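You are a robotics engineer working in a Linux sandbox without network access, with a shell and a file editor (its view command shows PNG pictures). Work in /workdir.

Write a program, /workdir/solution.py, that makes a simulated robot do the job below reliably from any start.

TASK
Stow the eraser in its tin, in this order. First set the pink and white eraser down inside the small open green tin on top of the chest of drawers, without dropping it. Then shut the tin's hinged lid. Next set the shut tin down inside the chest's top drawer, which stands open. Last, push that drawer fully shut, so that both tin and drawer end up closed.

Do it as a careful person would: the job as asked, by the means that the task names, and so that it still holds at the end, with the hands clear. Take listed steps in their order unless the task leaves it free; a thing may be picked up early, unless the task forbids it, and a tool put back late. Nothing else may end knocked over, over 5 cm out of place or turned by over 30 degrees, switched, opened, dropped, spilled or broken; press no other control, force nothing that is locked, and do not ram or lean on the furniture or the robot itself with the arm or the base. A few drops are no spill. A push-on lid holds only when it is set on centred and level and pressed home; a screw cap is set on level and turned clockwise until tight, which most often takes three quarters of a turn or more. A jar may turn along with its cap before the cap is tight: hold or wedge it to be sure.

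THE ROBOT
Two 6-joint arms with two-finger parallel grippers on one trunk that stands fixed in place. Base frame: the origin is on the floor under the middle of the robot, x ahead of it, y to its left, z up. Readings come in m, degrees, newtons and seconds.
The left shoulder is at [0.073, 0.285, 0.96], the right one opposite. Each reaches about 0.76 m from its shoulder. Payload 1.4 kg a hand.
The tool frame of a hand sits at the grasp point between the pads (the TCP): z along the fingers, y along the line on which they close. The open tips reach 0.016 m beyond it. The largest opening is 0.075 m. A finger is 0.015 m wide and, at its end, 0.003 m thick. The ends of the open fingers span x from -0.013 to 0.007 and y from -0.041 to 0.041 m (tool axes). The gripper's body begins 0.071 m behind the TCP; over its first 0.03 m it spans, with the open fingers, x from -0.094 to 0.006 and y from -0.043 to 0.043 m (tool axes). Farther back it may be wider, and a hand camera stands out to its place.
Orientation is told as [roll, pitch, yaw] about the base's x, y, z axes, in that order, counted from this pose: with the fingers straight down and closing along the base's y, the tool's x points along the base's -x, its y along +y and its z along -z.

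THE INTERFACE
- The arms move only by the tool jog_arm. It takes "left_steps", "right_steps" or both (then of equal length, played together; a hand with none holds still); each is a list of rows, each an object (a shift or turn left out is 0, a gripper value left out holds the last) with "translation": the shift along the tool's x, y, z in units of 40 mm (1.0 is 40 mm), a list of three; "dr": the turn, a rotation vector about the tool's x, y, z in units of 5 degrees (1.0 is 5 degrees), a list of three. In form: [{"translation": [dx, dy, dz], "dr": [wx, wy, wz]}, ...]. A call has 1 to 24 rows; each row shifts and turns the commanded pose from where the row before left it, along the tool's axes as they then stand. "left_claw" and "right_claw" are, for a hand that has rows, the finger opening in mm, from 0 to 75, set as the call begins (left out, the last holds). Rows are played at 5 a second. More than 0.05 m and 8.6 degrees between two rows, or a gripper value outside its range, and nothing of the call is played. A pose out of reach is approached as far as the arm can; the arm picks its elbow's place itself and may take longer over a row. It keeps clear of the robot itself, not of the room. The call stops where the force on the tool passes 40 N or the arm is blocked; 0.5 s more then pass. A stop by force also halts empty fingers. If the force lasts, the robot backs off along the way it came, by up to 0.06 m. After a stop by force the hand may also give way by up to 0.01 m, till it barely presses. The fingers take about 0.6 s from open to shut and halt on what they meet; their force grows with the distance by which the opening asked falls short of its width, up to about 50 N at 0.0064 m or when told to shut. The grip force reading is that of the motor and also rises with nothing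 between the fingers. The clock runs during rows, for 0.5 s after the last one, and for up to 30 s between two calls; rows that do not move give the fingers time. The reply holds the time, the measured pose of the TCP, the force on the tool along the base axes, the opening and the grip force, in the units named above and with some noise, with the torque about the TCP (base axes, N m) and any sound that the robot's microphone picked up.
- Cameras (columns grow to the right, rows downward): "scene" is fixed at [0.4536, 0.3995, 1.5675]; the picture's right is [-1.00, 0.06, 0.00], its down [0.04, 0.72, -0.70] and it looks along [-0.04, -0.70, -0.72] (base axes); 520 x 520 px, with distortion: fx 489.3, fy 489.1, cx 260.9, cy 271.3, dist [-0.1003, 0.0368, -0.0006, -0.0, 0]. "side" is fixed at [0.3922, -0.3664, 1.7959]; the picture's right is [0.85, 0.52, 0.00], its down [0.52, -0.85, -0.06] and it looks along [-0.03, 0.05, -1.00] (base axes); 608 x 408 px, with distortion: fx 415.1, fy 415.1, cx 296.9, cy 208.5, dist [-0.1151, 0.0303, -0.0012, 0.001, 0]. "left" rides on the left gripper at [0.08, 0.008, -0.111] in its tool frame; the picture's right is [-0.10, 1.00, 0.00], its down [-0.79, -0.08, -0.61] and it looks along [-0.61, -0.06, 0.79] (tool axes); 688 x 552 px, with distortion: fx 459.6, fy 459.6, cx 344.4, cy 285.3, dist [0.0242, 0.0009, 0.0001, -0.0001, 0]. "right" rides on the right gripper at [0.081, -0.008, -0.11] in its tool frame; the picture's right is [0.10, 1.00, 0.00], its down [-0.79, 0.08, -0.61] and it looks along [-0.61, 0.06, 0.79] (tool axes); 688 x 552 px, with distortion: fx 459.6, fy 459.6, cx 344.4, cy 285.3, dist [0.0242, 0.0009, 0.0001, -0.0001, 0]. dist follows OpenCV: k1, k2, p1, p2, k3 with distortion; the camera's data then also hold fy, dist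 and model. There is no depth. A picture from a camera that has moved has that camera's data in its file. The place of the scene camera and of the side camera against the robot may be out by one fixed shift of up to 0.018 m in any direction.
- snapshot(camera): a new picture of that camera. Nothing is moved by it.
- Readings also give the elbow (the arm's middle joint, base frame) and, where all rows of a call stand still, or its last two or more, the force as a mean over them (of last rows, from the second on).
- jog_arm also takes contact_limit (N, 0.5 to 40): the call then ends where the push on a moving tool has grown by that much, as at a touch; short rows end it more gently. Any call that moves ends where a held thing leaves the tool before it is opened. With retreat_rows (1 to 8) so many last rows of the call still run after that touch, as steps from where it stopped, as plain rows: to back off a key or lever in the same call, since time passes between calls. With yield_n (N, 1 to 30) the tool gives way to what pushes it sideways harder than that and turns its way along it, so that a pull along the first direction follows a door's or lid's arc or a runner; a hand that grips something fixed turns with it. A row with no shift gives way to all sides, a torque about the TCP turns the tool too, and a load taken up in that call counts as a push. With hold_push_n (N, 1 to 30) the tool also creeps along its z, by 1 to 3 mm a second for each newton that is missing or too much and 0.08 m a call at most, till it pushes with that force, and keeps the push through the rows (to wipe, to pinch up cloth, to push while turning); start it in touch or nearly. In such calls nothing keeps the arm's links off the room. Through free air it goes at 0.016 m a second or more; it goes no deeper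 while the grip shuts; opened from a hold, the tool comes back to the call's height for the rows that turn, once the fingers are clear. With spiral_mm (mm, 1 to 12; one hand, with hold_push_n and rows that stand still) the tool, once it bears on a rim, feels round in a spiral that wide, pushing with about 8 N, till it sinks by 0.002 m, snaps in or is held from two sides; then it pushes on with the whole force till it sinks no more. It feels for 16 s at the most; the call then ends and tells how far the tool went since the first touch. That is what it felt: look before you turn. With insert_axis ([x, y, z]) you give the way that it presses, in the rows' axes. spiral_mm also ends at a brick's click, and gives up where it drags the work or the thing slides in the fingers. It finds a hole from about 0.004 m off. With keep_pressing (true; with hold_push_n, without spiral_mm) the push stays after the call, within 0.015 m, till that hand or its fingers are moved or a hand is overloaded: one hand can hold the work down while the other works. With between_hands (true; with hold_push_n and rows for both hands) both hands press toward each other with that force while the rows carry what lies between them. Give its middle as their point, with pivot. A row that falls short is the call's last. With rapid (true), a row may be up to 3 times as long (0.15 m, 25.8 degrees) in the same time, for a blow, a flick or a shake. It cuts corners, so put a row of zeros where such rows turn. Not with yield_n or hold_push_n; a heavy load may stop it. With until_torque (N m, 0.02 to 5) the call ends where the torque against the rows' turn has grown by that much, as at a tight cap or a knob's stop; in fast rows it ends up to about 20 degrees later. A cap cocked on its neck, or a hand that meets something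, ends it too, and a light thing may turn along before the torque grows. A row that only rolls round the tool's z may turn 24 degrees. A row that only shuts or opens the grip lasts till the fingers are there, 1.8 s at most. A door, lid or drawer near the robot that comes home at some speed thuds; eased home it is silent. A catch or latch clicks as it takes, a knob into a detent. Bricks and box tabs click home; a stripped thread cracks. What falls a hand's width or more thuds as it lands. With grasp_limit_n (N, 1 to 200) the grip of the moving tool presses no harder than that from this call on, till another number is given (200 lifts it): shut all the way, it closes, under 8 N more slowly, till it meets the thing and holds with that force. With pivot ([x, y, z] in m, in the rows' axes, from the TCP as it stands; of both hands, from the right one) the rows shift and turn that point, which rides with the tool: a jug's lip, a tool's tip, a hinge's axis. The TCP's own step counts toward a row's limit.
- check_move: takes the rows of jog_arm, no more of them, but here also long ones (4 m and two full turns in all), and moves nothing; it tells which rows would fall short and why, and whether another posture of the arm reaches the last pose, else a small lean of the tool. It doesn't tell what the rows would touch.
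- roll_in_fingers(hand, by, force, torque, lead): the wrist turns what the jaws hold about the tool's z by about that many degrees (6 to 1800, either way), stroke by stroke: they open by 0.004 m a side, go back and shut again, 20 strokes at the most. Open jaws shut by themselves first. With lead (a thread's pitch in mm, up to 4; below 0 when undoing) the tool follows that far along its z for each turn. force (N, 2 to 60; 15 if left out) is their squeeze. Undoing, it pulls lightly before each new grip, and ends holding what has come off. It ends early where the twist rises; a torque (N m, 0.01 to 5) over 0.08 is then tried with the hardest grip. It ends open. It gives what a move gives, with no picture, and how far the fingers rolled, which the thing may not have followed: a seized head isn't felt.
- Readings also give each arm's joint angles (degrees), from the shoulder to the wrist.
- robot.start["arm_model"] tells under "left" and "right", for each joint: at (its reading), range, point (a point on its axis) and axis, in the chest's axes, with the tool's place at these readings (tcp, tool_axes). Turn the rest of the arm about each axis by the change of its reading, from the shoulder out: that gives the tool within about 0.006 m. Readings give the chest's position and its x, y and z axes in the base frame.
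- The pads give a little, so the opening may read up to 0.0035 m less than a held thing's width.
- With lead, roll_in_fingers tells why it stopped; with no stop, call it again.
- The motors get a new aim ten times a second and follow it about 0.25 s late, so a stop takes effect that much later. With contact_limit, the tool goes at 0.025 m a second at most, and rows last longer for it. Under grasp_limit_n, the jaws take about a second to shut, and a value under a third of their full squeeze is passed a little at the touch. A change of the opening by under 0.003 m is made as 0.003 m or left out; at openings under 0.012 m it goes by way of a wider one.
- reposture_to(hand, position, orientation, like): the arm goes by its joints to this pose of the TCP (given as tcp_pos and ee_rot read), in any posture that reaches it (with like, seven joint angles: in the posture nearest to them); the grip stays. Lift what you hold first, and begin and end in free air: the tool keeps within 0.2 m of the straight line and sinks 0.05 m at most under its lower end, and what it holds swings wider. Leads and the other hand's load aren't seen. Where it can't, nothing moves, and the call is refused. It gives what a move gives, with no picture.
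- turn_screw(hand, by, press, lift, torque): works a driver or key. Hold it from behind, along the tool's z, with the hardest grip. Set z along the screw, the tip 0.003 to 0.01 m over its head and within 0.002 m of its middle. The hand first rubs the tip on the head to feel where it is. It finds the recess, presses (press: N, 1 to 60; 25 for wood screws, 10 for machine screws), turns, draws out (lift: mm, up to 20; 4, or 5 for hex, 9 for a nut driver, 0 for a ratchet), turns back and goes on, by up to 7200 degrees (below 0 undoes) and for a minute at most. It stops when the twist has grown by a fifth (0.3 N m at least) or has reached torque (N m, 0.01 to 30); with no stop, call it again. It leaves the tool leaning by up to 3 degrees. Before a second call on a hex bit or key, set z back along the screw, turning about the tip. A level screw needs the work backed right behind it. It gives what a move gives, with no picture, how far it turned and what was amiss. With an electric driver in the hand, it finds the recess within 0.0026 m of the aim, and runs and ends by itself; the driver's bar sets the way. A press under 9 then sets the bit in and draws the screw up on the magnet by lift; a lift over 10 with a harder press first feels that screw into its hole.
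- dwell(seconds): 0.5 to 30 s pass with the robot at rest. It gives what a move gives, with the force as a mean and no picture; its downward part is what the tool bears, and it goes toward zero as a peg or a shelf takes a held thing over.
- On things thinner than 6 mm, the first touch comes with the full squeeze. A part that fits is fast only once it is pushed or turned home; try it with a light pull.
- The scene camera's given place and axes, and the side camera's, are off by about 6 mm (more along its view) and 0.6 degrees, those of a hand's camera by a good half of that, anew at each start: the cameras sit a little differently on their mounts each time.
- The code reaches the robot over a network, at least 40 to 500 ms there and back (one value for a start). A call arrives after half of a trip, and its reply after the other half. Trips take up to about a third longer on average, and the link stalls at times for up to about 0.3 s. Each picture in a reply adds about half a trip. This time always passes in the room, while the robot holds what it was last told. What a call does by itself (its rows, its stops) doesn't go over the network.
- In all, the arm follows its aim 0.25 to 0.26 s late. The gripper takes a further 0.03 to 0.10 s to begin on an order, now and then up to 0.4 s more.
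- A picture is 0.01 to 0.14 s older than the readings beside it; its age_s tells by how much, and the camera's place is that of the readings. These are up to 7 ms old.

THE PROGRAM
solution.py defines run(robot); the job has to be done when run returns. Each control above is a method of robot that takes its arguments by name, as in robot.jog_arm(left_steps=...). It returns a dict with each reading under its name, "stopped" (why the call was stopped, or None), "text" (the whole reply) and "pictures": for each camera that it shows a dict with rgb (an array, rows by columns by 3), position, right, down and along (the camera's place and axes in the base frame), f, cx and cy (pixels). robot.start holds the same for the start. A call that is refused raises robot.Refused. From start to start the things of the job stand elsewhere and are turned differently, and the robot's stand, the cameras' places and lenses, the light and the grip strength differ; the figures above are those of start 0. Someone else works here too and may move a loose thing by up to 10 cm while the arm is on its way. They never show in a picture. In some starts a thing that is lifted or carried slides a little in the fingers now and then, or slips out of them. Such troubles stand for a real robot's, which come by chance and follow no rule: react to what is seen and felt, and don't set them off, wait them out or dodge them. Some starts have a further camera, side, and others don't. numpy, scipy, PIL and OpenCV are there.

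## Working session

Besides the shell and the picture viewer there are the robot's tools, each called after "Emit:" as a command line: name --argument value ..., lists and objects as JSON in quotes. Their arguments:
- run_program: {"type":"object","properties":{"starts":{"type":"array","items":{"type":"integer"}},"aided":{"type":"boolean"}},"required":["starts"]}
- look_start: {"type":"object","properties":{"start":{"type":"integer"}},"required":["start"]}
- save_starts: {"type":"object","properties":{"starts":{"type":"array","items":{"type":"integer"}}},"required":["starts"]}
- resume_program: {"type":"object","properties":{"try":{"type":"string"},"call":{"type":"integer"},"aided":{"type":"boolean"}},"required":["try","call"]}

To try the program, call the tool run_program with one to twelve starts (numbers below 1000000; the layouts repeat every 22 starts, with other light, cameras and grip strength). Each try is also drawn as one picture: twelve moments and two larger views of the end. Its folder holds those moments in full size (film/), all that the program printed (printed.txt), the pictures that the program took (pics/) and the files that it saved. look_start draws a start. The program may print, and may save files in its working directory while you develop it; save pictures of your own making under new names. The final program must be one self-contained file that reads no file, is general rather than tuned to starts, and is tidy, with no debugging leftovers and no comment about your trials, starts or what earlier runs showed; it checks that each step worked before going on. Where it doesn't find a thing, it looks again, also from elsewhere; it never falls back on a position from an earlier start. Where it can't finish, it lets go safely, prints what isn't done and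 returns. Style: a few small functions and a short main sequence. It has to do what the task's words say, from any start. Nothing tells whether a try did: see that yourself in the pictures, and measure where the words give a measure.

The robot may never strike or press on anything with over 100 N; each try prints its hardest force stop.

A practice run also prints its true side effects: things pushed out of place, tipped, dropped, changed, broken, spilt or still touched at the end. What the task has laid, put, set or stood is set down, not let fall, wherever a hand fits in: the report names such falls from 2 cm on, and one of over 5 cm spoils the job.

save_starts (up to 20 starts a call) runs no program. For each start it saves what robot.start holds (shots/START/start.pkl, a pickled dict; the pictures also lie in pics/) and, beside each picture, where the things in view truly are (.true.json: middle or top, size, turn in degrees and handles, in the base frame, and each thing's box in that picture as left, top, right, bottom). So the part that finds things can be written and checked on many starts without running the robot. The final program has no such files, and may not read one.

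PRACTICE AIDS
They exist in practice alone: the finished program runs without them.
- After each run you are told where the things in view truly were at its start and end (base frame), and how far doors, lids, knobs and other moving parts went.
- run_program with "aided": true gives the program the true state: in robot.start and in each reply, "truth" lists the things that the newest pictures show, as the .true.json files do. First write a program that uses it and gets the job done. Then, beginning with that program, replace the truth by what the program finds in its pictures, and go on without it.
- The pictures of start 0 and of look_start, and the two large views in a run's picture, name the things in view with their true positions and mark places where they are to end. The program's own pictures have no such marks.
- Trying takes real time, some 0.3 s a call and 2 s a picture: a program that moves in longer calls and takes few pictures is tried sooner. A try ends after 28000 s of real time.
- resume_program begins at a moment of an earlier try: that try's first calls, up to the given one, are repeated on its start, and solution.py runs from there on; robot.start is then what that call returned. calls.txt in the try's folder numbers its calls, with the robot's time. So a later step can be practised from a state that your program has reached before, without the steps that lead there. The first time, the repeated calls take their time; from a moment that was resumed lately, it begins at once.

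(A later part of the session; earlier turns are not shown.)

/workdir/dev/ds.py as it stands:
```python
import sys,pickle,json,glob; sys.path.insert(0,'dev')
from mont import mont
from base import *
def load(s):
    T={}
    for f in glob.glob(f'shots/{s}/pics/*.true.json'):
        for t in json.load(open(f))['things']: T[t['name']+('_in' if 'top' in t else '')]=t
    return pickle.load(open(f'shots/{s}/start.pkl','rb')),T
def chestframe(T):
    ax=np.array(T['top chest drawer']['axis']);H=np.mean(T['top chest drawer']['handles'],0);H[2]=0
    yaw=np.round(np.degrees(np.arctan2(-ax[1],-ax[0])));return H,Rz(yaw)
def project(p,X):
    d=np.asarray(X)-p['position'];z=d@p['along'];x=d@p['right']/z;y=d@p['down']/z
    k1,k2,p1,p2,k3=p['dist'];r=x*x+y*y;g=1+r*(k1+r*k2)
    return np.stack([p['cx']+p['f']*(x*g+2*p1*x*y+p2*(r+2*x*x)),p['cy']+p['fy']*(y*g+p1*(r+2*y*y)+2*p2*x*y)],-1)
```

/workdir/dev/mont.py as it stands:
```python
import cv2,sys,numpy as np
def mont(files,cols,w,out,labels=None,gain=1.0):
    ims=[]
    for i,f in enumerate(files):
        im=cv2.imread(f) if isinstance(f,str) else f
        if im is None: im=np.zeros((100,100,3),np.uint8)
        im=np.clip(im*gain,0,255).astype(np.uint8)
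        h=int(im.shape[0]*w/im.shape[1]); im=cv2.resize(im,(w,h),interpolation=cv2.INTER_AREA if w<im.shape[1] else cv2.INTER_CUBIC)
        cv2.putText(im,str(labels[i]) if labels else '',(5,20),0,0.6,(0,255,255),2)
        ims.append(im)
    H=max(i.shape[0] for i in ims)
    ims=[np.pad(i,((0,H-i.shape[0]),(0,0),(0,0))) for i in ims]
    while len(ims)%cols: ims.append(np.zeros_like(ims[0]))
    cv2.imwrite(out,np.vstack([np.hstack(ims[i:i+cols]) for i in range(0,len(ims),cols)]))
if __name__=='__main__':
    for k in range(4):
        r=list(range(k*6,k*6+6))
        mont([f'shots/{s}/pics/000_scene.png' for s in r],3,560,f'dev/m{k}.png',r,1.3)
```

```bash
cd /workdir; cat src/g_job.py; ls runs
```

```text
# ---------------------------------------------------------------- looking, picking up and setting down

HOVER = 0.13
SIDES = (0, 70, -70, 35, -35, 90, -90, 0, 60, -60, 20, -20)
SEARCH = [(0.13, -0.25), (0.13, -0.05), (-0.05, -0.15), (0.3, -0.25), (-0.05, 0.05)]


def feasible(plan, what):
    """The pose of a plan, if there is one."""
    if plan[1] is None:
        raise Trouble(f"the arm finds no way {what}")
    return plan[1]


class Job:
    """The robot, what it knows, and the moves that the steps share."""

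    def __init__(self, robot):
        self.robot, self.scene, self.arm = robot, Scene(), None
        self.fixed = [camera for camera in ("scene", "side") if camera in robot.start["pictures"]]
        self.newest = {camera: Picture(camera, robot.start["pictures"][camera]) for camera in self.fixed}
        self.good_views, self.held_width = 0, 0

    def picture(self, camera):
        self.newest[camera] = Picture(camera, self.robot.snapshot(camera=camera)["pictures"][camera])
        return self.newest[camera]

    def survey(self):
        """Look through the fixed cameras; tells what they show unmoved."""
        steady, moved = set(), set()
        for camera in self.fixed:
            self.scene.update(self.picture(camera))
            steady, moved = steady | self.scene.steady, moved | self.scene.seen - self.scene.steady
        return steady - moved

    def look(self):
        """Look through the hand's camera. Until the arm's errors are known, the fixed cameras vouch for the things."""
        for _ in range(3):
            picture = self.picture(self.arm.hand)
            trusted = self.survey() if self.good_views < 2 else set()
            if self.good_views >= 2 or "tin" in trusted:
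                break
        self.scene.update(picture, trusted)
        self.good_views += "tin" in self.scene.steady

    def move(self, waypoints, speed, **options):
        """Follow the waypoints, and make sure that nothing was in the way and that nothing was lost."""
        scene, stopped = self.scene, self.arm.follow(waypoints, speed, **options)
        if scene.held and (self.arm.width < self.held_width - 0.008 or "left the tool" in str(stopped)):
            name = scene.held
            scene.leave(floor_under(scene.tool()[:3, 3]))
            raise Trouble(f"the {name} slipped out of the fingers")
        if stopped and not options.get("touching"):
            raise Trouble(stopped)

    def travel(self, goal):
        """Go to a pose by a free route, or as near to it in lean as the reach allows."""
        planner = Planner(self.scene, self.arm.width)
        self.move(planner.route(self.arm.q, planner.raised(goal, -1)), 0.1 if self.scene.held else 0.15)

    def slide(self, *goals, speed=0.05, **options):
        """Move the tool straight from goal to goal."""
        planner = Planner(self.scene, self.arm.width)
        self.move([q for a, b in zip((planner.tool, *goals), goals) for q in planner.straight(a, b)], speed, **options)

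    def rise(self, height=0.06):
        """Take the hand straight up to this height, if it is lower."""
        planner = Planner(self.scene, self.arm.width)
        if planner.tool[2, 3] < height - 0.01:
            self.slide(planner.raised(planner.tool, height), speed=0.08)

    def look_at(self, point, side=0, height=HOVER):
        """Look down on a point, the hand turned about this far from the way the arm points; tells what was seen."""
        def path_of(extra, back, lean):
            tool = planner.leaned(pose(*point, height, yaw=planner.bearing(point) + side + extra) @ pose(-back) @ DOWN, lean)
            return [pose(*tool[:2, 2] * height / tool[2, 2]) @ tool]

        planner, point = Planner(self.scene, self.arm.width), np.array(point[:2])
        options = [(abs(extra) / 3 + 200 * abs(back) + abs(lean), extra, back, lean) for extra in range(-60, 61, 20)
                   for back in (-0.03, 0, 0.03, 0.07, 0.1) for lean in range(-18, 50, 6)]
        view = planner.choose(options, path_of, 0.01)[1]
        if view is None:
            return set()
        self.travel(view)
        self.look()
        return self.scene.seen

    def find(self, name, views=1):
        """Look at a thing from one side after another, or search for it, until enough pictures agree on its place."""
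        scene, search, misses = self.scene, itertools.cycle(SEARCH), 0
        for side in SIDES:
            if name in (self.look_at(scene[name], side) if name in scene.known else self.look_at(next(search))):
                views -= name in scene.steady
                if views == 0:
                    return
            else:
                misses += 1
                if misses % 5 == 0:
                    scene.known.discard(name)
                self.survey()
        raise Trouble(f"the {name} is not to be seen")

    def approach(self, plan, heights, landmark):
        """Come down in stages over the planned pose, looking and planning anew at each until the plan stays the same."""
        goal = plan()
        for height in heights:
            for _ in range(3):
                self.travel(up(goal, height))
                self.look()
                if landmark not in self.scene.seen and landmark not in self.survey():
                    raise Trouble(f"the {landmark} is not where it was")
                last, goal = goal, plan()
                shift, turn = np.linalg.norm(step_between(last, goal), axis=1)
                if shift < 0.006 and turn < 7:
                    break
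            else:
                raise Trouble(f"the {landmark} does not keep still")
        return goal

    def pick_up(self, name, place):
        """Grip a thing in a way that suits its place, and lift it a little."""
        def plan():
            tool = feasible(plan_grip(scene, name, place), f"to grip the {name}")
            arm.grip(open_width(name, inv(tool) @ scene.frame(name)))
            return tool

        scene, arm = self.scene, self.arm
        goal = self.approach(plan, (0.07, 0.035), name)
        self.slide(up(goal, 0.008), speed=0.04)
        self.slide(goal, speed=0.03)
        arm.grip(0, grasp_limit_n=20)
        if not -0.005 < arm.width - span(name, inv(goal) @ scene.frame(name)) < 0.009:
            arm.grip(open_width(name, inv(goal) @ scene.frame(name)))
            raise Trouble(f"the fingers missed the {name}")
        scene.take(name)
        self.held_width = arm.width
        self.slide(up(goal, 0.025))
        self.look()

    def plan_place(self, place):
        return place(self.scene, self.scene.held, DOWN @ self.scene.frame(self.scene.held))

    def set_down(self, place, heights, landmark):
        """Lower the held thing until it rests in its place, let go, lift the fingers off it and look at it."""
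        scene, name = self.scene, self.scene.held
        goal = self.approach(lambda: feasible(self.plan_place(place), f"to set the {name} down"), heights, landmark)
        floor = carry(goal @ DOWN, corners(name, scene[name]))[:, 2].min()
        self.slide(up(goal, 0.025), speed=0.04)
        self.slide(up(goal, -0.002), speed=0.02, touching=True)
        if scene.tool()[2, 3] > goal[2, 3] + 0.007:
            raise Trouble(f"the {name} met something before its place")
        self.arm.grip(max(self.held_width + 0.001, span(name, DOWN @ scene.frame(name))) + PLAY[name])
        scene.leave(floor)
        self.slide(up(goal, 0.035), speed=0.04)
        self.rise(min(floor + 0.167, 0.07))
        self.look()

    def put_aside(self):
        self.set_down(place_on_top, (0.035,), self.scene.held)


# ---------------------------------------------------------------- the steps; each tells whether it finds its work done

def choose_arm(robot, scene):
    """The arm that is nearer to the things; the other one swings aside."""
    places = carry(scene.frame("chest"), [scene[name][:3] if name in scene.known else (0.1, 0, 0) for name in TRACKED])
    near, far = sorted(SHOULDER, key=lambda hand: np.linalg.norm(places - SHOULDER[hand][:3, 3], axis=1).max())
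    idle = Arm(robot, far)
    if idle.q[0] * idle.tool[1, 3] < 0 or abs(idle.tool[1, 3]) < 0.25:
        idle.follow([idle.q * [0, 1, 1, 1, 1, 0]])
    return Arm(robot, near)


def get_ready(job):
    """Find the chest, learn the arm's errors on the tin, see what stands behind it, and check the chest at its corner."""
    scene = job.scene
    yaws = scene["chest"][5] + np.arange(-6, 7) if job.good_views else range(-75, 76)
    chest = find_chest(job.newest.values(), yaws)
    if job.good_views >= 3 and np.all(np.abs(chest - scene["chest"]) < [0.015, 0.015, 1, 1, 1, 2.5, 0.012]):
        return True
    scene.restart(chest)
    job.good_views = 0
    job.survey()
    job.arm = scene.arm = job.arm or choose_arm(job.robot, scene)
    job.find("tin", views=3)
    for x, y in ((0.33, 0.25), (0.02, 0.36)):
        job.look_at((x, math.copysign(y, scene["tin"][1])), height=0.24)
    job.survey()
    return False


def eraser_in_tin(scene):
    inside = carry(inv(scene.frame("tin")), corners("eraser", scene["eraser"]))
    return np.all(np.abs(inside[:, :2]) < TIN.half[:2] + 0.003)


def stow_eraser(job):
    scene = job.scene
    if not scene.held:
        job.arm.grip(0.046)
        if not {"eraser", "tin"} <= scene.steady:
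            job.find("eraser")
        if eraser_in_tin(scene):
            return "tin" in scene.seen
        job.pick_up("eraser", place_in_tin)
    elif "tin" not in scene.steady:
        job.find("tin")
    if job.plan_place(place_in_tin)[1] is None:
        job.put_aside()
    else:
        job.set_down(place_in_tin, (0.07, 0.04), "tin")
    return False


def shut_lid(job):
    scene = job.scene
    if scene["tin"][6] < 10:
        job.arm.grip(0.071)
        job.find("tin", views=2)
        if scene["tin"][6] < 4:
            return True
    job.arm.grip(0)
    goal = job.approach(lambda: feasible(plan_lid(scene), "behind the lid"), (0.045,), "tin")
    path = lid_path(scene, goal)
    job.slide(path[0])
    job.slide(*path[1:-2], speed=0.04, touching=True)
    job.slide(*path[-2:], up(path[-1], -0.005), speed=0.012, touching=True)
    scene.reset("tin", np.r_[scene["tin"][:6], 0], [0.003, 0.003, 0, 0, 0, 3, 10])
    scene.shut_away.add("eraser")
    job.rise(0.09)
    return False


def stow_tin(job):
    scene = job.scene
    if not scene.held:
        if "tin" not in scene.steady:
            job.find("tin")
        if scene["tin"][2] < DRAWER_FLOOR / 2:
            return True
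        job.pick_up("tin", place_in_drawer)
    if job.plan_place(place_in_drawer)[1] is None:
        job.put_aside()
    else:
        job.set_down(place_in_drawer, (0.17, 0.14), "chest")
    return False


def shut_drawer(job):
    """Push the front in with the fingertips until it gives no further; where they then stand tells if it is shut."""
    def opening():
        return drawer_face(0) - carry(scene.tool(), fingertips(0))[:, 0].max()

    scene = job.scene
    job.arm.grip(0)
    path = feasible(plan_push(scene), "to push the drawer")
    job.travel(path[0])
    job.slide(*path[1:-1], pose(-0.005) @ path[-1], speed=0.04, touching=True)
    for depth in np.arange(0, 0.03, 0.005):
        before = opening()
        job.slide(pose(depth) @ path[-1], speed=0.02, touching=True)
        if before - opening() < 0.002 and opening() + depth > 0.007:
            break
    left_open = opening()
    scene["chest"][6] = max(left_open, 0)
    job.slide(pose(-0.04) @ scene.tool())
    job.rise(0.05)
    return abs(left_open) < 0.007


# ---------------------------------------------------------------- main sequence

STEPS = [(get_ready, "find the things"), (stow_eraser, "set the eraser down in the tin"), (shut_lid, "shut the lid"),
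         (stow_tin, "set the tin down in the drawer"), (shut_drawer, "push the drawer shut")]


def see_through(job, step, rounds=8):
    """Repeat a step until it finds its work done; after trouble, draw back and look round first."""
    upset = False
    for _ in range(rounds):
        try:
            if upset and job.arm:
                job.rise()
                job.survey()
            upset = False
            if step(job):
                return True
        except (Trouble, job.robot.Refused) as trouble:
            print("Trying again:", trouble)
            upset = True
    return False


def let_go(job):
    """Set down what the hand holds and draw back."""
    if job.scene.held:
        job.put_aside()
    if job.arm:
        job.rise(HOVER)
    return True


def run(robot):
    job = Job(robot)
    for index, (step, _) in enumerate(STEPS):
        if not see_through(job, step):
            see_through(job, let_go, rounds=3)
            print("Not done:", ", ".join(words for _, words in STEPS[index:]))
            return
    print("Done: the eraser is in the shut tin, and the tin in the shut drawer.")
003_start14
004_start0
005_start0
006_start0
006_start3
006_start7
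006_start9
007_start3
008_start0
008_start1
008_start10
008_start11
008_start12
008_start2
008_start4
008_start5
008_start6
008_start7
008_start8
008_start9
009_start0
009_start1
009_start4
009_start5
010_start1
010_start10
010_start11
010_start12
010_start13
010_start15
010_start16
010_start2
010_start3
010_start7
010_start8
010_start9
011_start110
011_start111
011_start114
011_start115
011_start116
011_start118
011_start119
011_start122
011_start127
011_start128
011_start129
011_start130
012_start130
012_start132
012_start133
012_start134
012_start135
012_start138
012_start139
012_start140
012_start141
012_start144
012_start147
012_start149
018_start128
018_start141
018_start147
018_start46
018_start82
018_start87
018_start91
019_start148
019_start150
019_start151
019_start152
019_start154
019_start155
019_start156
019_start158
019_start159
019_start162
019_start165
019_start167
```

```bash
cd /workdir; cat dev/lg.py dev/jumps.py; python dev/jumps.py '019*'; for d in runs/019*; do echo $d $(grep -c . $d/calls.txt) $(grep -c CHEST $d/log.txt) "$(cat $d/printed.txt | tr '\n' '|' | cut -c1-150)"; done; ls runs/019_start155 | head -80 | tr '\n' ' '
```

```text
import sys,re,glob
run=sorted(glob.glob('runs/'+sys.argv[1]))[-1];a,b=map(int,sys.argv[2].split('-')) if len(sys.argv)>2 else (0,999);n=0;last=None
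for l in open(run+'/log.txt'):
    l=l.rstrip()
    if l.startswith('PIC'):n=int(l.split()[1])
    if l.startswith('  TRUE'):
        l=' '.join(x.strip() for x in l[6:].split(';') if x.strip().startswith(('eraser','mint')));l=l.replace('mint tin','tin').replace(', ',' ')
        if l==last:continue
        last=l;l='  T '+l
    if l.startswith('     tin'):
        if 'e' not in sys.argv[3:]:continue
        l='   '+l.split(' open')[0].strip()
    if l.startswith('MOV'):
        if 'm' in sys.argv[3:]:continue
        l=re.sub(r' q \[.*','',l)
    l=re.sub(r' b\d\.\d\d| m\d\.\d\d| s\d\.\d\d','',l)
    l=re.sub(r'(?<=\S) +',' ',l).replace('[ ','[').replace('stow_','').replace('get_ready','ready').replace('>look_at>look','').replace('>look_at','')
    if a<=n<=b:print(l[:200])
import sys,re,glob,numpy as np
for run in sorted(glob.glob('runs/'+sys.argv[1])):
    last={};out=[];lines=open(run+'/log.txt').read().split('\n');grips=0;n=0
    for i,l in enumerate(lines):
        if l.startswith('GRIP') and 'pick_up 0.0' in l: grips=1
        if l.startswith('GRIP') and 'set_down' in l: grips=0;last={}
        if l.startswith('PIC'):n=int(l.split()[1])
        if l.startswith('  TRUE'):
            for m in re.finditer(r'([a-z ]+): \[([^\]]*)\] yaw (\S+) tilt (\S+);',l[6:]):
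                k=m[1].strip();p=np.array(eval(m[2]))
                if k in last and not grips and np.linalg.norm(p-last[k])>0.004 and p[2]>0.75:out.append(f'{k}@{n+1} {np.linalg.norm(p-last[k])*1e3:.0f}mm')
                last[k]=p
    print(run[5:],n,out,[l.strip() for l in open(run+'/printed.txt') if 'Trying' in l][:3])
019_start148 28 [] []
019_start150 28 [] []
019_start151 25 [] []
019_start152 24 [] []
019_start154 27 [] []
019_start155 50 [] []
019_start156 24 [] []
019_start158 29 ['eraser@21 9mm', 'mint tin@21 9mm'] []
019_start159 29 [] []
019_start162 28 [] []
019_start165 28 [] []
019_start167 25 ['eraser@17 5mm', 'mint tin@17 6mm'] []
runs/019_start148 81 2 Done: the eraser is in the shut tin, and the tin in the shut drawer.|
runs/019_start150 83 2 Done: the eraser is in the shut tin, and the tin in the shut drawer.|
runs/019_start151 79 2 Done: the eraser is in the shut tin, and the tin in the shut drawer.|
runs/019_start152 75 2 Done: the eraser is in the shut tin, and the tin in the shut drawer.|
runs/019_start154 82 2 Done: the eraser is in the shut tin, and the tin in the shut drawer.|
runs/019_start155 111 2 Done: the eraser is in the shut tin, and the tin in the shut drawer.|
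runs/019_start156 77 2 Done: the eraser is in the shut tin, and the tin in the shut drawer.|
runs/019_start158 82 2 Done: the eraser is in the shut tin, and the tin in the shut drawer.|
runs/019_start159 86 2 Done: the eraser is in the shut tin, and the tin in the shut drawer.|
runs/019_start162 82 2 Done: the eraser is in the shut tin, and the tin in the shut drawer.|
runs/019_start165 82 2 Done: the eraser is in the shut tin, and the tin in the shut drawer.|
runs/019_start167 81 2 Done: the eraser is in the shut tin, and the tin in the shut drawer.|
calls.txt cases.pkl film film.png log.txt o01.jpg o02.jpg o03.jpg o04.jpg o05.jpg o06.jpg o07.jpg o08.jpg o09.jpg o10.jpg o11.jpg o12.jpg o13.jpg o14.jpg o15.jpg o16.jpg o17.jpg o18.jpg o19.jpg o20.jpg o21.jpg o22.jpg o23.jpg o24.jpg o25.jpg o26.jpg o27.jpg o28.jpg o29.jpg o30.jpg o31.jpg o32.jpg o33.jpg o34.jpg o35.jpg o36.jpg o37.jpg o38.jpg o39.jpg o40.jpg o41.jpg o42.jpg o43.jpg o44.jpg o45.jpg o46.jpg o47.jpg o48.jpg o49.jpg o50.jpg pics printed.txt solution.py 
```

```bash
cd /workdir; cat dev/mock.py; grep CHEST runs/019_start155/log.txt; df -h . | tail -1
```

```text
"""Kinematic stand-in: exercises the planning and the step logic without pictures."""
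import sys,time,traceback; sys.path.insert(0,'dev')
import ds,sol; from sol import *
np.set_printoptions(precision=0,suppress=True,linewidth=200)
class Rb:
    class Refused(Exception):pass
    def __init__(s,d):
        s.start=d;s.T={h:pose(*d[h+'_tcp_pos'],*d[h+'_ee_rot'])@DOWN for h in SHOULDER};s.w={h:.075 for h in SHOULDER};s.rows=0;s.ev=[];s.minroom=1
    def jog_arm(s,**k):
        h='left' if 'left_steps' in k else 'right';S=s.job.scene;r={'stopped':None}
        for row in k[h+'_steps']:
            st=pose(*np.array(row.get('translation',[0,0,0]))*.04);v=np.array(row.get('dr',[0.,0,0]))*5;st[:3,:3]=cv2.Rodrigues(np.radians(v))[0]
            if np.linalg.norm(st[:3,3])>.05 or np.linalg.norm(v)>8.6:s.ev.append('LONGROW')
            s.T[h]=s.T[h]@st;s.rows+=1
        T=s.T[h];s.w[h]=k[h+'_claw']/1e3
        if 'grasp_limit_n' in k:
            t=inv(S.frame('chest'))@T;n=min(('tin','eraser') if not S.shut_away else ('tin',),key=lambda n:np.linalg.norm(S[n][:3]-t[:3,3]));s.hw=span(n,inv(t)@S.frame(n));s.ev.append(f'{n[0]}{unpose(inv(S.frame(n))@t@DOWN)[3:]}')
        if k[h+'_claw']==0 and (S.held or 'grasp_limit_n' in k):s.w[h]=s.hw
        if S.held and k[h+'_claw']>0:s.ev.append(f'>{unpose(S.tool()@DOWN@S.frame(S.held))[:5]*[100,100,100,1,1]}')
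        if s.job.arm and S.shut_away and not S.held and S['tin'][2]<-.1 and k[h+'_claw']==0:
            x=carry(inv(S.frame('chest'))@T,fingertips(0))
            if x[:,2].min()<-.05 and x[:,0].max()>drawer_face(0):T=S.frame('chest')@pose(drawer_face(0)-x[:,0].max())@inv(S.frame('chest'))@T;s.push=unpose(inv(S.frame('chest'))@T@DOWN)*[100,100,100,1,1,1]
        u=unpose(T@DOWN);r.update({h+'_tcp_pos':u[:3],h+'_ee_rot':u[3:],h+'_gripper_width':s.w[h],h+'_ft_force':[0,0,0]});return r
def fake(self):
    S=self.scene;S.seen={'tin','eraser','chest'};S.steady={'tin','eraser','chest'};self.robot.looks+=1;return S.steady
Job.look=Job.survey=fake;Arm.FRICTION=np.zeros(6)
def go(s,move=None,seed=0):
    d,T=ds.load(s);H,R=ds.chestframe(T);org=H+R@[.182,0,.8];yaw=np.degrees(np.arctan2(R[1,0],R[0,0]));rb=Rb(d);rb.looks=0;rb.push=''
    job=rb.job=Job(rb);S=job.scene;S.restart(np.r_[org,0,0,yaw,.17]);job.good_views=3;sol.find_chest=lambda *a:S['chest'];job.arm=S.arm=Arm(rb,'left' if yaw>10 else 'right')
    for n,k in(('tin','mint tin'),('eraser','eraser')):S.reset(n,np.r_[((T[k]['centre']-org)@R)[:2],0,0,0,T[k]['yaw']-yaw,105*(n=='tin')],[])
    S.reset('mug',[.356,-.282,0,0,0,210,0],[]);S.reset('stapler',[.342,-.12,0,0,0,10,0],[]);S.reset('bowl',[.088,.315,0,0,0,10,0],[])
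    if move:
        g=np.random.default_rng(seed+100*s);o=S[move].copy()
        for _ in range(99):
            a=g.uniform(0,7);S[move][:]=o+[*g.uniform(.06,.1)*np.array([np.cos(a),np.sin(a)]),0,0,0,g.uniform(-15,15),0];p=S[move][:2]
            if .03<p[0] and -.37<p[1]<-.1 and all(math.dist(p,S[n][:2])>.085 for n in SHAPES if n!=move):break
    t=time.time();msgs=[];sol.print=lambda *a:msgs.append(' '.join(map(str,a)).replace('Trying again: ',''));J=sol.Job;sol.Job=lambda r:job
    try:
        for pt in((.33,-.25),(.02,-.36)):job.look_at(pt,height=.24);rb.ev.append(f'v{unpose(S.tool()@DOWN)[[0,1,4]]*[100,100,1]}')
        sol.run(rb)
    except Exception:msgs.append(traceback.format_exc()[-500:])
    sol.Job=J
    print(s,f'{move} {p*100}' if move else '',f'{time.time()-t:.0f}s {rb.rows/5:.0f}s L{rb.looks}',*rb.ev,'push',rb.push,[m[:45] if 'File' not in m else m for m in dict.fromkeys(msgs) if not m.startswith('Done')] or '',flush=True)
if __name__=='__main__':
    for s in eval(sys.argv[1]):go(s,*sys.argv[2:3],*map(int,sys.argv[3:]))
CHEST ['scene', 'side'] [475.0 -30.0 800.0|0.0 0.0 0.0|175.0] diff [475.0 -30.0 800.0|0.0 0.0 0.0|175.0] 8.0s
CHEST ['scene', 'side', 'right'] [475.0 -30.0 800.0|0.0 0.0 -0.3|170.0] diff [-3.4 -1.2 0.0|0.0 0.0 0.0|-1.9] 3.9s
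/dev/vda        252G   11G   71G  13% /
```

```bash
cd /workdir; python dev/lg.py 019_start155 8-40 e m | cut -c1-170
```

```text
PIC 8 right ready>find 0.2s seen ct steady ct 5 t114/128 c59/65 e0.00 t0.88
   tin [44.8 -214.9 0.0|0.0 0.0 166.0|105.2] er [133.4 -322.4 0.0|0.0 0.0 -56.9|0.0]
PIC 9 right ready>find 0.5s seen cet steady ct 21 t167/193 e48/48 c43/44 e0.92 t0.84
   tin [44.9 -214.5 0.0|0.0 0.0 166.1|105.0] er [131.9 -317.7 0.0|0.0 0.0 -56.3|0.0]
PIC 10 right ready 0.9s seen c steady c 1 c36/36 e0.00 s-0.89 t0.00
   tin [44.9 -214.4 0.0|0.0 0.0 166.1|104.9] er [132.0 -317.7 0.0|0.0 0.0 -56.3|0.0]
PIC 11 right ready 1.2s seen cet steady cet 6 t98/101 e41/42 c73/77 e0.93 t0.84
   tin [44.8 -213.5 0.0|0.0 0.0 166.0|104.9] er [132.3 -317.0 0.0|0.0 0.0 -56.4|0.0]
PIC 12 scene ready>survey 1.0s seen cet steady cet 6 t9/12 e15/17 c106/137 e0.85 t0.86
   tin [44.8 -213.4 0.0|0.0 0.0 166.0|104.9] er [132.4 -317.0 0.0|0.0 0.0 -56.5|0.0]
PIC 13 side ready>survey 1.4s seen cet steady cet 7 t40/46 e17/18 c156/159 e0.84 t0.84
   tin [44.9 -213.1 0.0|0.0 0.0 166.0|104.8] er [132.5 -316.9 0.0|0.0 0.0 -56.5|0.0]
CHEST ['scene', 'side', 'right'] [475.0 -30.0 800.0|0.0 0.0 -0.3|170.0] diff [-3.4 -1.2 0.0|0.0 0.0 0.0|-1.9] 3.9s
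GRIP eraser 46.0 w 46.0
PIC 14 right eraser>pick_up>look 1.0s seen ce steady ce 6 e83/84 c52/52 e0.94 t0.00
   tin [44.7 -212.8 0.0|0.0 0.0 166.0|104.9] er [132.8 -316.8 0.0|0.0 0.0 -56.3|0.0]
PIC 15 right eraser>pick_up>look 0.6s seen ce steady ce 2 e79/81 c25/26 e0.94 t0.00
   tin [44.7 -212.6 0.0|0.0 0.0 166.0|104.8] er [132.9 -316.6 0.0|0.0 0.0 -56.3|0.0]
GRIP eraser>pick_up 0.0 w 22.1
  T eraser: [0.619 -0.346 0.831] yaw -55.0 tilt 0 tin lid: 105.0 tin: [0.533 -0.24 0.813] yaw 166.0 tilt 0
PIC 16 right eraser>pick_up>look 1.3s seen ce steady ce 0 e36/36 c24/26 t0.00
   tin [44.7 -212.6 0.0|0.0 0.0 166.0|104.8] er [0.3 0.0 -20.3|-0.1 29.4 0.1|0.0]
  T eraser: [0.536 -0.241 0.887] yaw -13.0 tilt 6 tin lid: 105.0 tin: [0.533 -0.24 0.813] yaw 166.0 tilt 0
PIC 17 right eraser>set_down>look 1.8s seen cet steady cet 4 t143/146 e35/36 c51/51 s-0.81 t0.87
   tin [44.7 -212.5 0.0|0.0 0.0 166.0|104.8] er [0.2 0.0 -20.3|-0.1 29.4 0.2|0.0]
  T eraser: [0.533 -0.24 0.854] yaw -13.0 tilt 6 tin lid: 105.0 tin: [0.533 -0.24 0.813] yaw 166.0 tilt 0
PIC 18 right eraser>set_down>look 1.7s seen cet steady cet 6 t138/172 e36/36 c38/38 t0.76
   tin [44.8 -212.4 0.0|0.0 0.0 166.0|104.9] er [0.2 -0.0 -20.3|-0.2 29.4 0.2|0.0]
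GRIP eraser>set_down 26.5 w 26.2
  T eraser: [0.534 -0.24 0.81] yaw -12.0 tilt 0 tin lid: 105.0 tin: [0.533 -0.24 0.813] yaw 166.0 tilt 0
PIC 19 right eraser>set_down>look 1.3s seen cet steady cet 8 t151/187 e77/78 c42/42 e0.93 t0.73
   tin [44.8 -212.4 0.0|0.0 0.0 166.0|104.9] er [46.2 -212.4 3.5|0.0 0.0 -12.5|0.0]
GRIP eraser 46.0 w 46.1
GRIP shut_lid 0.0 w 0.0
PIC 20 right shut_lid>look 1.0s seen cet steady cet 10 t97/110 e85/91 c35/35 e0.95 t0.76
   tin [44.8 -212.2 0.0|0.0 0.0 166.1|105.0] er [45.7 -212.0 3.8|0.0 0.0 -12.1|0.0]
   TEXT heard: thud
GRIP shut_lid 71.0 w 71.0
  T eraser: [0.535 -0.238 0.81] yaw -12.0 tilt 0 tin lid: -0.0 tin: [0.534 -0.238 0.813] yaw 166.0 tilt 0
PIC 21 right shut_lid>find 0.3s seen ct steady ct 6 t80/96 c43/43 t0.91
   tin [46.1 -209.6 0.0|0.0 0.0 165.7|-0.3] er [45.7 -212.1 3.8|0.0 0.0 -12.1|0.0]
PIC 22 right shut_lid>find 0.3s seen ct steady ct 7 t54/69 c64/66 t0.91
   tin [45.8 -209.1 0.0|0.0 0.0 165.8|1.2] er [45.7 -212.1 3.8|0.0 0.0 -12.1|0.0]
GRIP tin>pick_up>plan 71.0 w 71.0
PIC 23 right tin>pick_up>look 0.3s seen ct steady ct 7 t45/52 c37/37 t0.87
   tin [45.8 -209.7 0.0|0.0 0.0 165.9|0.7] er [45.7 -212.1 3.8|0.0 0.0 -12.1|0.0]
PIC 24 right tin>pick_up>look 0.4s seen ct steady ct 5 t56/72 c38/38 t0.89
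   tin [45.7 -209.9 0.0|0.0 0.0 165.9|0.6] er [45.7 -212.1 3.8|0.0 0.0 -12.1|0.0]
GRIP tin>pick_up 0.0 w 49.6
  T eraser: [0.535 -0.238 0.834] yaw -12.0 tilt 0 tin lid: 0.0 tin: [0.534 -0.238 0.837] yaw 166.0 tilt 0
PIC 25 right tin>pick_up>look 0.2s seen ct steady c 12 t57/60 c38/38
   tin [4.3 -0.7 -27.7|0.9 0.0 179.9|0.6] er [45.7 -212.1 3.8|0.0 0.0 -12.1|0.0]
  T eraser: [0.423 -0.131 0.831] yaw -88.0 tilt 1 tin lid: 0.0 tin: [0.422 -0.13 0.834] yaw 90.0 tilt 1
PIC 26 right tin>set_down>look 0.3s seen ct steady ct 31 t37/49 c22/22
   tin [5.5 -0.6 -28.3|0.8 -2.7 180.0|0.6] er [45.7 -212.2 3.9|0.0 0.0 -12.1|0.0]
  T eraser: [0.432 -0.128 0.806] yaw -88.0 tilt 3 tin lid: 0.0 tin: [0.431 -0.127 0.809] yaw 90.0 tilt 3
PIC 27 right tin>set_down>look 0.2s seen t steady t 9 t38/46 c10/13
   tin [5.6 -0.5 -28.4|0.8 -2.7 180.0|0.6] er [45.6 -212.2 3.9|0.0 0.0 -12.0|0.0]
PIC 28 scene tin>set_down>survey 0.2s seen c steady c 1 c130/158
   tin [5.6 -0.5 -28.4|0.8 -2.7 180.0|0.6] er [45.6 -212.3 3.9|0.0 0.0 -12.0|0.0]
  T tin lid: 0.0 tin: [0.431 -0.127 0.809] yaw 90.0 tilt 3
PIC 29 side tin>set_down>survey 0.2s seen c steady c 0 c136/143
   tin [5.6 -0.5 -28.4|0.8 -2.7 180.0|0.6] er [45.6 -212.3 3.9|0.0 0.0 -12.0|0.0]
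GRIP tin>set_down 57.6 w 57.6
  T tin lid: -0.0 tin: [0.433 -0.124 0.666] yaw 90.0 tilt 0
PIC 30 right tin>set_down>look 0.5s seen ct steady c 9 t37/38 c12/14 t0.86
   tin [-68.2 -97.5 -147.5|0.0 0.0 89.6|-1.6] er [45.6 -212.3 3.9|0.0 0.0 -12.0|0.0]
PIC 31 right tin>find 0.2s seen ct steady c 37 t18/20 c94/103 t0.91
   tin [-55.8 -94.7 -147.4|0.0 0.0 90.3|-1.3] er [45.6 -212.2 3.8|0.0 0.0 -12.0|0.0]
PIC 32 right tin>find 0.1s seen steady [] t0.88
   tin [-55.8 -94.7 -147.4|0.0 0.0 90.3|-1.3] er [45.6 -212.2 3.8|0.0 0.0 -12.0|0.0]
PIC 33 scene tin>find>survey 0.3s seen steady [] t0.80
   tin [-55.8 -94.7 -147.4|0.0 0.0 90.3|-1.3] er [45.6 -212.2 3.8|0.0 0.0 -12.0|0.0]
PIC 34 side tin>find>survey 0.3s seen c steady c 0 c131/143 t0.00
   tin [-55.8 -94.7 -147.4|0.0 0.0 90.3|-1.3] er [45.6 -212.2 3.8|0.0 0.0 -12.0|0.0]
PIC 35 right tin>find 0.1s seen steady [] t0.92
   tin [-55.8 -94.7 -147.4|0.0 0.0 90.3|-1.3] er [45.6 -212.2 3.8|0.0 0.0 -12.0|0.0]
PIC 36 scene tin>find>survey 0.4s seen steady [] t0.80
   tin [-55.8 -94.7 -147.4|0.0 0.0 90.3|-1.3] er [45.6 -212.2 3.8|0.0 0.0 -12.0|0.0]
PIC 37 side tin>find>survey 0.2s seen steady [] t0.77
   tin [-55.8 -94.7 -147.4|0.0 0.0 90.3|-1.3] er [45.6 -212.2 3.8|0.0 0.0 -12.0|0.0]
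PIC 38 right tin>find 0.1s seen steady [] t0.90
   tin [-55.8 -94.7 -147.4|0.0 0.0 90.3|-1.3] er [45.6 -212.2 3.8|0.0 0.0 -12.0|0.0]
PIC 39 scene tin>find>survey 0.2s seen steady [] t0.80
   tin [-55.8 -94.7 -147.4|0.0 0.0 90.3|-1.3] er [45.6 -212.2 3.8|0.0 0.0 -12.0|0.0]
PIC 40 side tin>find>survey 0.2s seen c steady c 0 c134/143 t0.00
   tin [-55.8 -94.7 -147.4|0.0 0.0 90.3|-1.3] er [45.6 -212.2 3.8|0.0 0.0 -12.0|0.0]
```

```bash
cd /workdir; python dev/lg.py 019_start158 17-23 e | cut -c1-170; cat runs/019_start158/calls.txt | tail -5
```

```text
PIC 17 right eraser>set_down>look 0.5s seen et steady et 23 t130/147 c1/1 e31/31 t0.90
   tin [173.4 -113.7 0.0|0.0 0.0 4.3|104.9] er [4.8 -0.0 -18.7|-0.3 10.1 0.2|0.0]
MOV eraser>set_down t66 ok at [163.9 -115.9 61.9] [4.4 -10. 3.3] err [-1.8 -0.4 1.5] F [-6.9 -3.5 -1.6] w 22.1
  T eraser: [0.577 -0.428 0.852] yaw -41.0 tilt 5 tin lid: 105.0 tin: [0.578 -0.429 0.813] yaw -40.0 tilt 0
PIC 18 right eraser>set_down>look 0.5s seen et steady et 5 t120/132 e31/31 t0.90
   tin [173.5 -113.6 0.0|0.0 0.0 4.3|104.9] er [4.8 -0.0 -18.7|-0.3 10.1 0.2|0.0]
MOV eraser>set_down t68 ok at [162.5 -116.9 42.2] [3.8 -8.9 3.3] err [-2.9 -1.4 -3.5] F [5.8 2.7 0.9] w 22.1
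MOV eraser>set_down t70 ok at [164.6 -115.3 21. ] [4.2 -9.6 3.2] err [-0.9 0.2 2.6] F [8.8 4.2 3.1] w 22.1
GRIP eraser>set_down 26.5 w 26.2
MOV eraser>set_down t74 ok at [165.5 -114.6 53.2] [4.3 -10. 3.2] err [-0.1 1. -2.2] F [1. 0.3 -0.4] w 26.2
MOV eraser>set_down>rise t75 ok at [164. -115.2 69.3] [4.5 -10.5 3.3] err [-1.5 -0.7 -0.9] F [2.7 2.4 -1.1] w 26.2
  T eraser: [0.58 -0.429 0.81] yaw -41.0 tilt 0 tin lid: 105.0 tin: [0.578 -0.43 0.813] yaw -40.0 tilt 0
PIC 19 right eraser>set_down>look 0.6s seen et steady et 9 t111/133 e76/76 e0.90 t0.78
   tin [173.4 -113.6 0.0|0.0 0.0 4.3|104.8] er [174.5 -111.4 3.1|0.0 0.0 3.4|0.0]
GRIP eraser 46.0 w 46.1
GRIP shut_lid 0.0 w 0.0
MOV shut_lid t85 ok at [165.5 -53.9 132.3] [16.3 -17.1 -13.2] err [1.1 1.5 13.2] F [-4.1 -4.2 -1.6] w 0.0
PIC 20 right shut_lid>look 0.6s seen cet steady cet 11 t106/113 c22/22 e65/85 e0.91 s-0.74 t0.78
   tin [173.5 -113.5 0.0|0.0 0.0 4.4|105.0] er [173.8 -111.7 4.3|0.0 0.0 3.2|0.0]
MOV shut_lid t88 ok at [163.4 -56.8 69. ] [13.3 -14.6 -12.5] err [-1. -1.5 -5.6] F [1.6 0.9 2.7] w 0.0
MOV shut_lid t92 ok at [167.4 -126.7 55. ] [12.4 -14.2 -12.2] err [-1.9 -3.1 -9.2] F [6.4 3.5 -0.2] w 0.0
   TEXT heard: thud
MOV shut_lid t94 ok at [169.7 -130.3 49.7] [13.4 -14.5 -12.2] err [-0.2 0.1 5.7] F [3.9 1.3 6.2] w 0.0
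MOV shut_lid>rise t96 ok at [168.1 -131.8 83. ] [12.8 -13.7 -11.6] err [-1.5 -1.6 -7.3] F [-1.3 -0.2 -2.3] w 0.0
GRIP shut_lid 71.0 w 71.5
MOV shut_lid>find t101 ok at [136.1 -135.3 128. ] [0.1 -17.6 30.1] err [-1. -0.4 -2.1] F [5.1 3.3 0.8] w 71.5
  T eraser: [0.574 -0.436 0.81] yaw -43.0 tilt 0 tin lid: -0.0 tin: [0.572 -0.437 0.813] yaw -42.0 tilt 0
PIC 21 right shut_lid>find 0.2s seen ct steady c 14 t77/99 c22/25 t0.94
   tin [173.4 -121.1 0.0|0.0 0.0 3.1|2.2] er [173.8 -111.3 4.3|0.0 0.0 3.2|0.0]
MOV shut_lid>find t104 ok at [151. -133.7 134.6] [-12.2 -4.3 100.4] err [1.5 1. 4.8] F [2.5 0.5 0.6] w 71.5
PIC 22 right shut_lid>find 0.8s seen ct steady ct 6 t69/84 c21/21 t0.92
   tin [173.9 -121.5 0.0|0.0 0.0 3.3|1.7] er [173.9 -111.2 4.3|0.0 0.0 3.2|0.0]
MOV shut_lid>find t110 ok at [149.7 -135.7 129.5] [10.8 -3.9 -41.2] err [-0.1 -0.6 -0.5] F [-6.9 -2.5 -1.5] w 71.5
PIC 23 right shut_lid>find 0.4s seen t steady t 13 t62/64 c8/8 t0.89
   tin [173.9 -123.3 0.0|0.0 0.0 3.2|1.4] er [173.8 -111.4 4.3|0.0 0.0 3.2|0.0]
GRIP tin>pick_up>plan 71.0 w 71.5
MOV tin>pick_up t116 ok at [166.2 -122.9 94.5] [0.2 -15.2 3.1] err [0.5 0.8 0.4] F [-2.8 -1.8 -0.7] w 71.5
78 167.7 s jog_arm
79 168.8 s jog_arm
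80 170.2 s jog_arm
81 172.2 s jog_arm
82 175.0 s jog_arm
```

```bash
cd /workdir; python dev/lg.py 019_start155 40-60 e m | cut -c1-170; cat dev/ov.py; python dev/ov.py 019_start155 30-35
```

```text
PIC 40 side tin>find>survey 0.2s seen c steady c 0 c134/143 t0.00
   tin [-55.8 -94.7 -147.4|0.0 0.0 90.3|-1.3] er [45.6 -212.2 3.8|0.0 0.0 -12.0|0.0]
PIC 41 right tin>find 0.1s seen steady [] t0.93
   tin [-55.8 -94.7 -147.4|0.0 0.0 90.3|-1.3] er [45.6 -212.2 3.8|0.0 0.0 -12.0|0.0]
PIC 42 scene tin>find>survey 0.2s seen steady [] t0.80
   tin [-55.8 -94.7 -147.4|0.0 0.0 90.3|-1.3] er [45.6 -212.2 3.8|0.0 0.0 -12.0|0.0]
PIC 43 side tin>find>survey 0.2s seen steady [] t0.76
   tin [-55.8 -94.7 -147.4|0.0 0.0 90.3|-1.3] er [45.6 -212.2 3.8|0.0 0.0 -12.0|0.0]
PIC 44 right tin>find 0.2s seen steady [] t0.87
   tin [-55.8 -94.7 -147.4|0.0 0.0 90.3|-1.3] er [45.6 -212.2 3.8|0.0 0.0 -12.0|0.0]
PIC 45 scene tin>find>survey 0.3s seen steady [] t-0.80
   tin [-55.7 -95.9 -147.0|0.0 0.0 92.0|0.0] er [45.6 -212.2 3.8|0.0 0.0 -12.0|0.0]
PIC 46 side tin>find>survey 0.3s seen c steady c 0 c134/139 t0.00
   tin [-55.7 -95.9 -147.0|0.0 0.0 92.0|0.0] er [45.6 -212.2 3.8|0.0 0.0 -12.0|0.0]
PIC 47 right tin>find 0.2s seen steady [] t0.87
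   tin [-55.7 -95.9 -147.0|0.0 0.0 92.0|0.0] er [45.6 -212.2 3.8|0.0 0.0 -12.0|0.0]
PIC 48 scene tin>find>survey 0.1s seen steady [] t0.81
   tin [-55.7 -95.9 -147.0|0.0 0.0 92.0|0.0] er [45.6 -212.2 3.8|0.0 0.0 -12.0|0.0]
PIC 49 side tin>find>survey 0.1s seen steady [] t0.76
   tin [-55.7 -95.9 -147.0|0.0 0.0 92.0|0.0] er [45.6 -212.2 3.8|0.0 0.0 -12.0|0.0]
PIC 50 right tin>find 0.2s seen ct steady ct 2 t16/19 c93/93 t0.91
   tin [-55.9 -94.8 -147.0|0.0 0.0 90.5|4.3] er [45.6 -212.2 3.8|0.0 0.0 -12.0|0.0]
GRIP shut_drawer 0.0 w 0.0
   TEXT heard: click
import sys; sys.path.insert(0,'dev')
from mont import mont
r=sys.argv[1];ids=[]
for a in sys.argv[2:]:
    ids+=list(range(int(a.split('-')[0]),int(a.split('-')[-1])+1))
import glob;r=sorted(glob.glob(f'runs/{r}'))[-1]
mont([f'{r}/o{i:02d}.jpg' for i in ids],min(4,len(ids)),440 if len(ids)>2 else 688,'dev/m0.png',ids)
```

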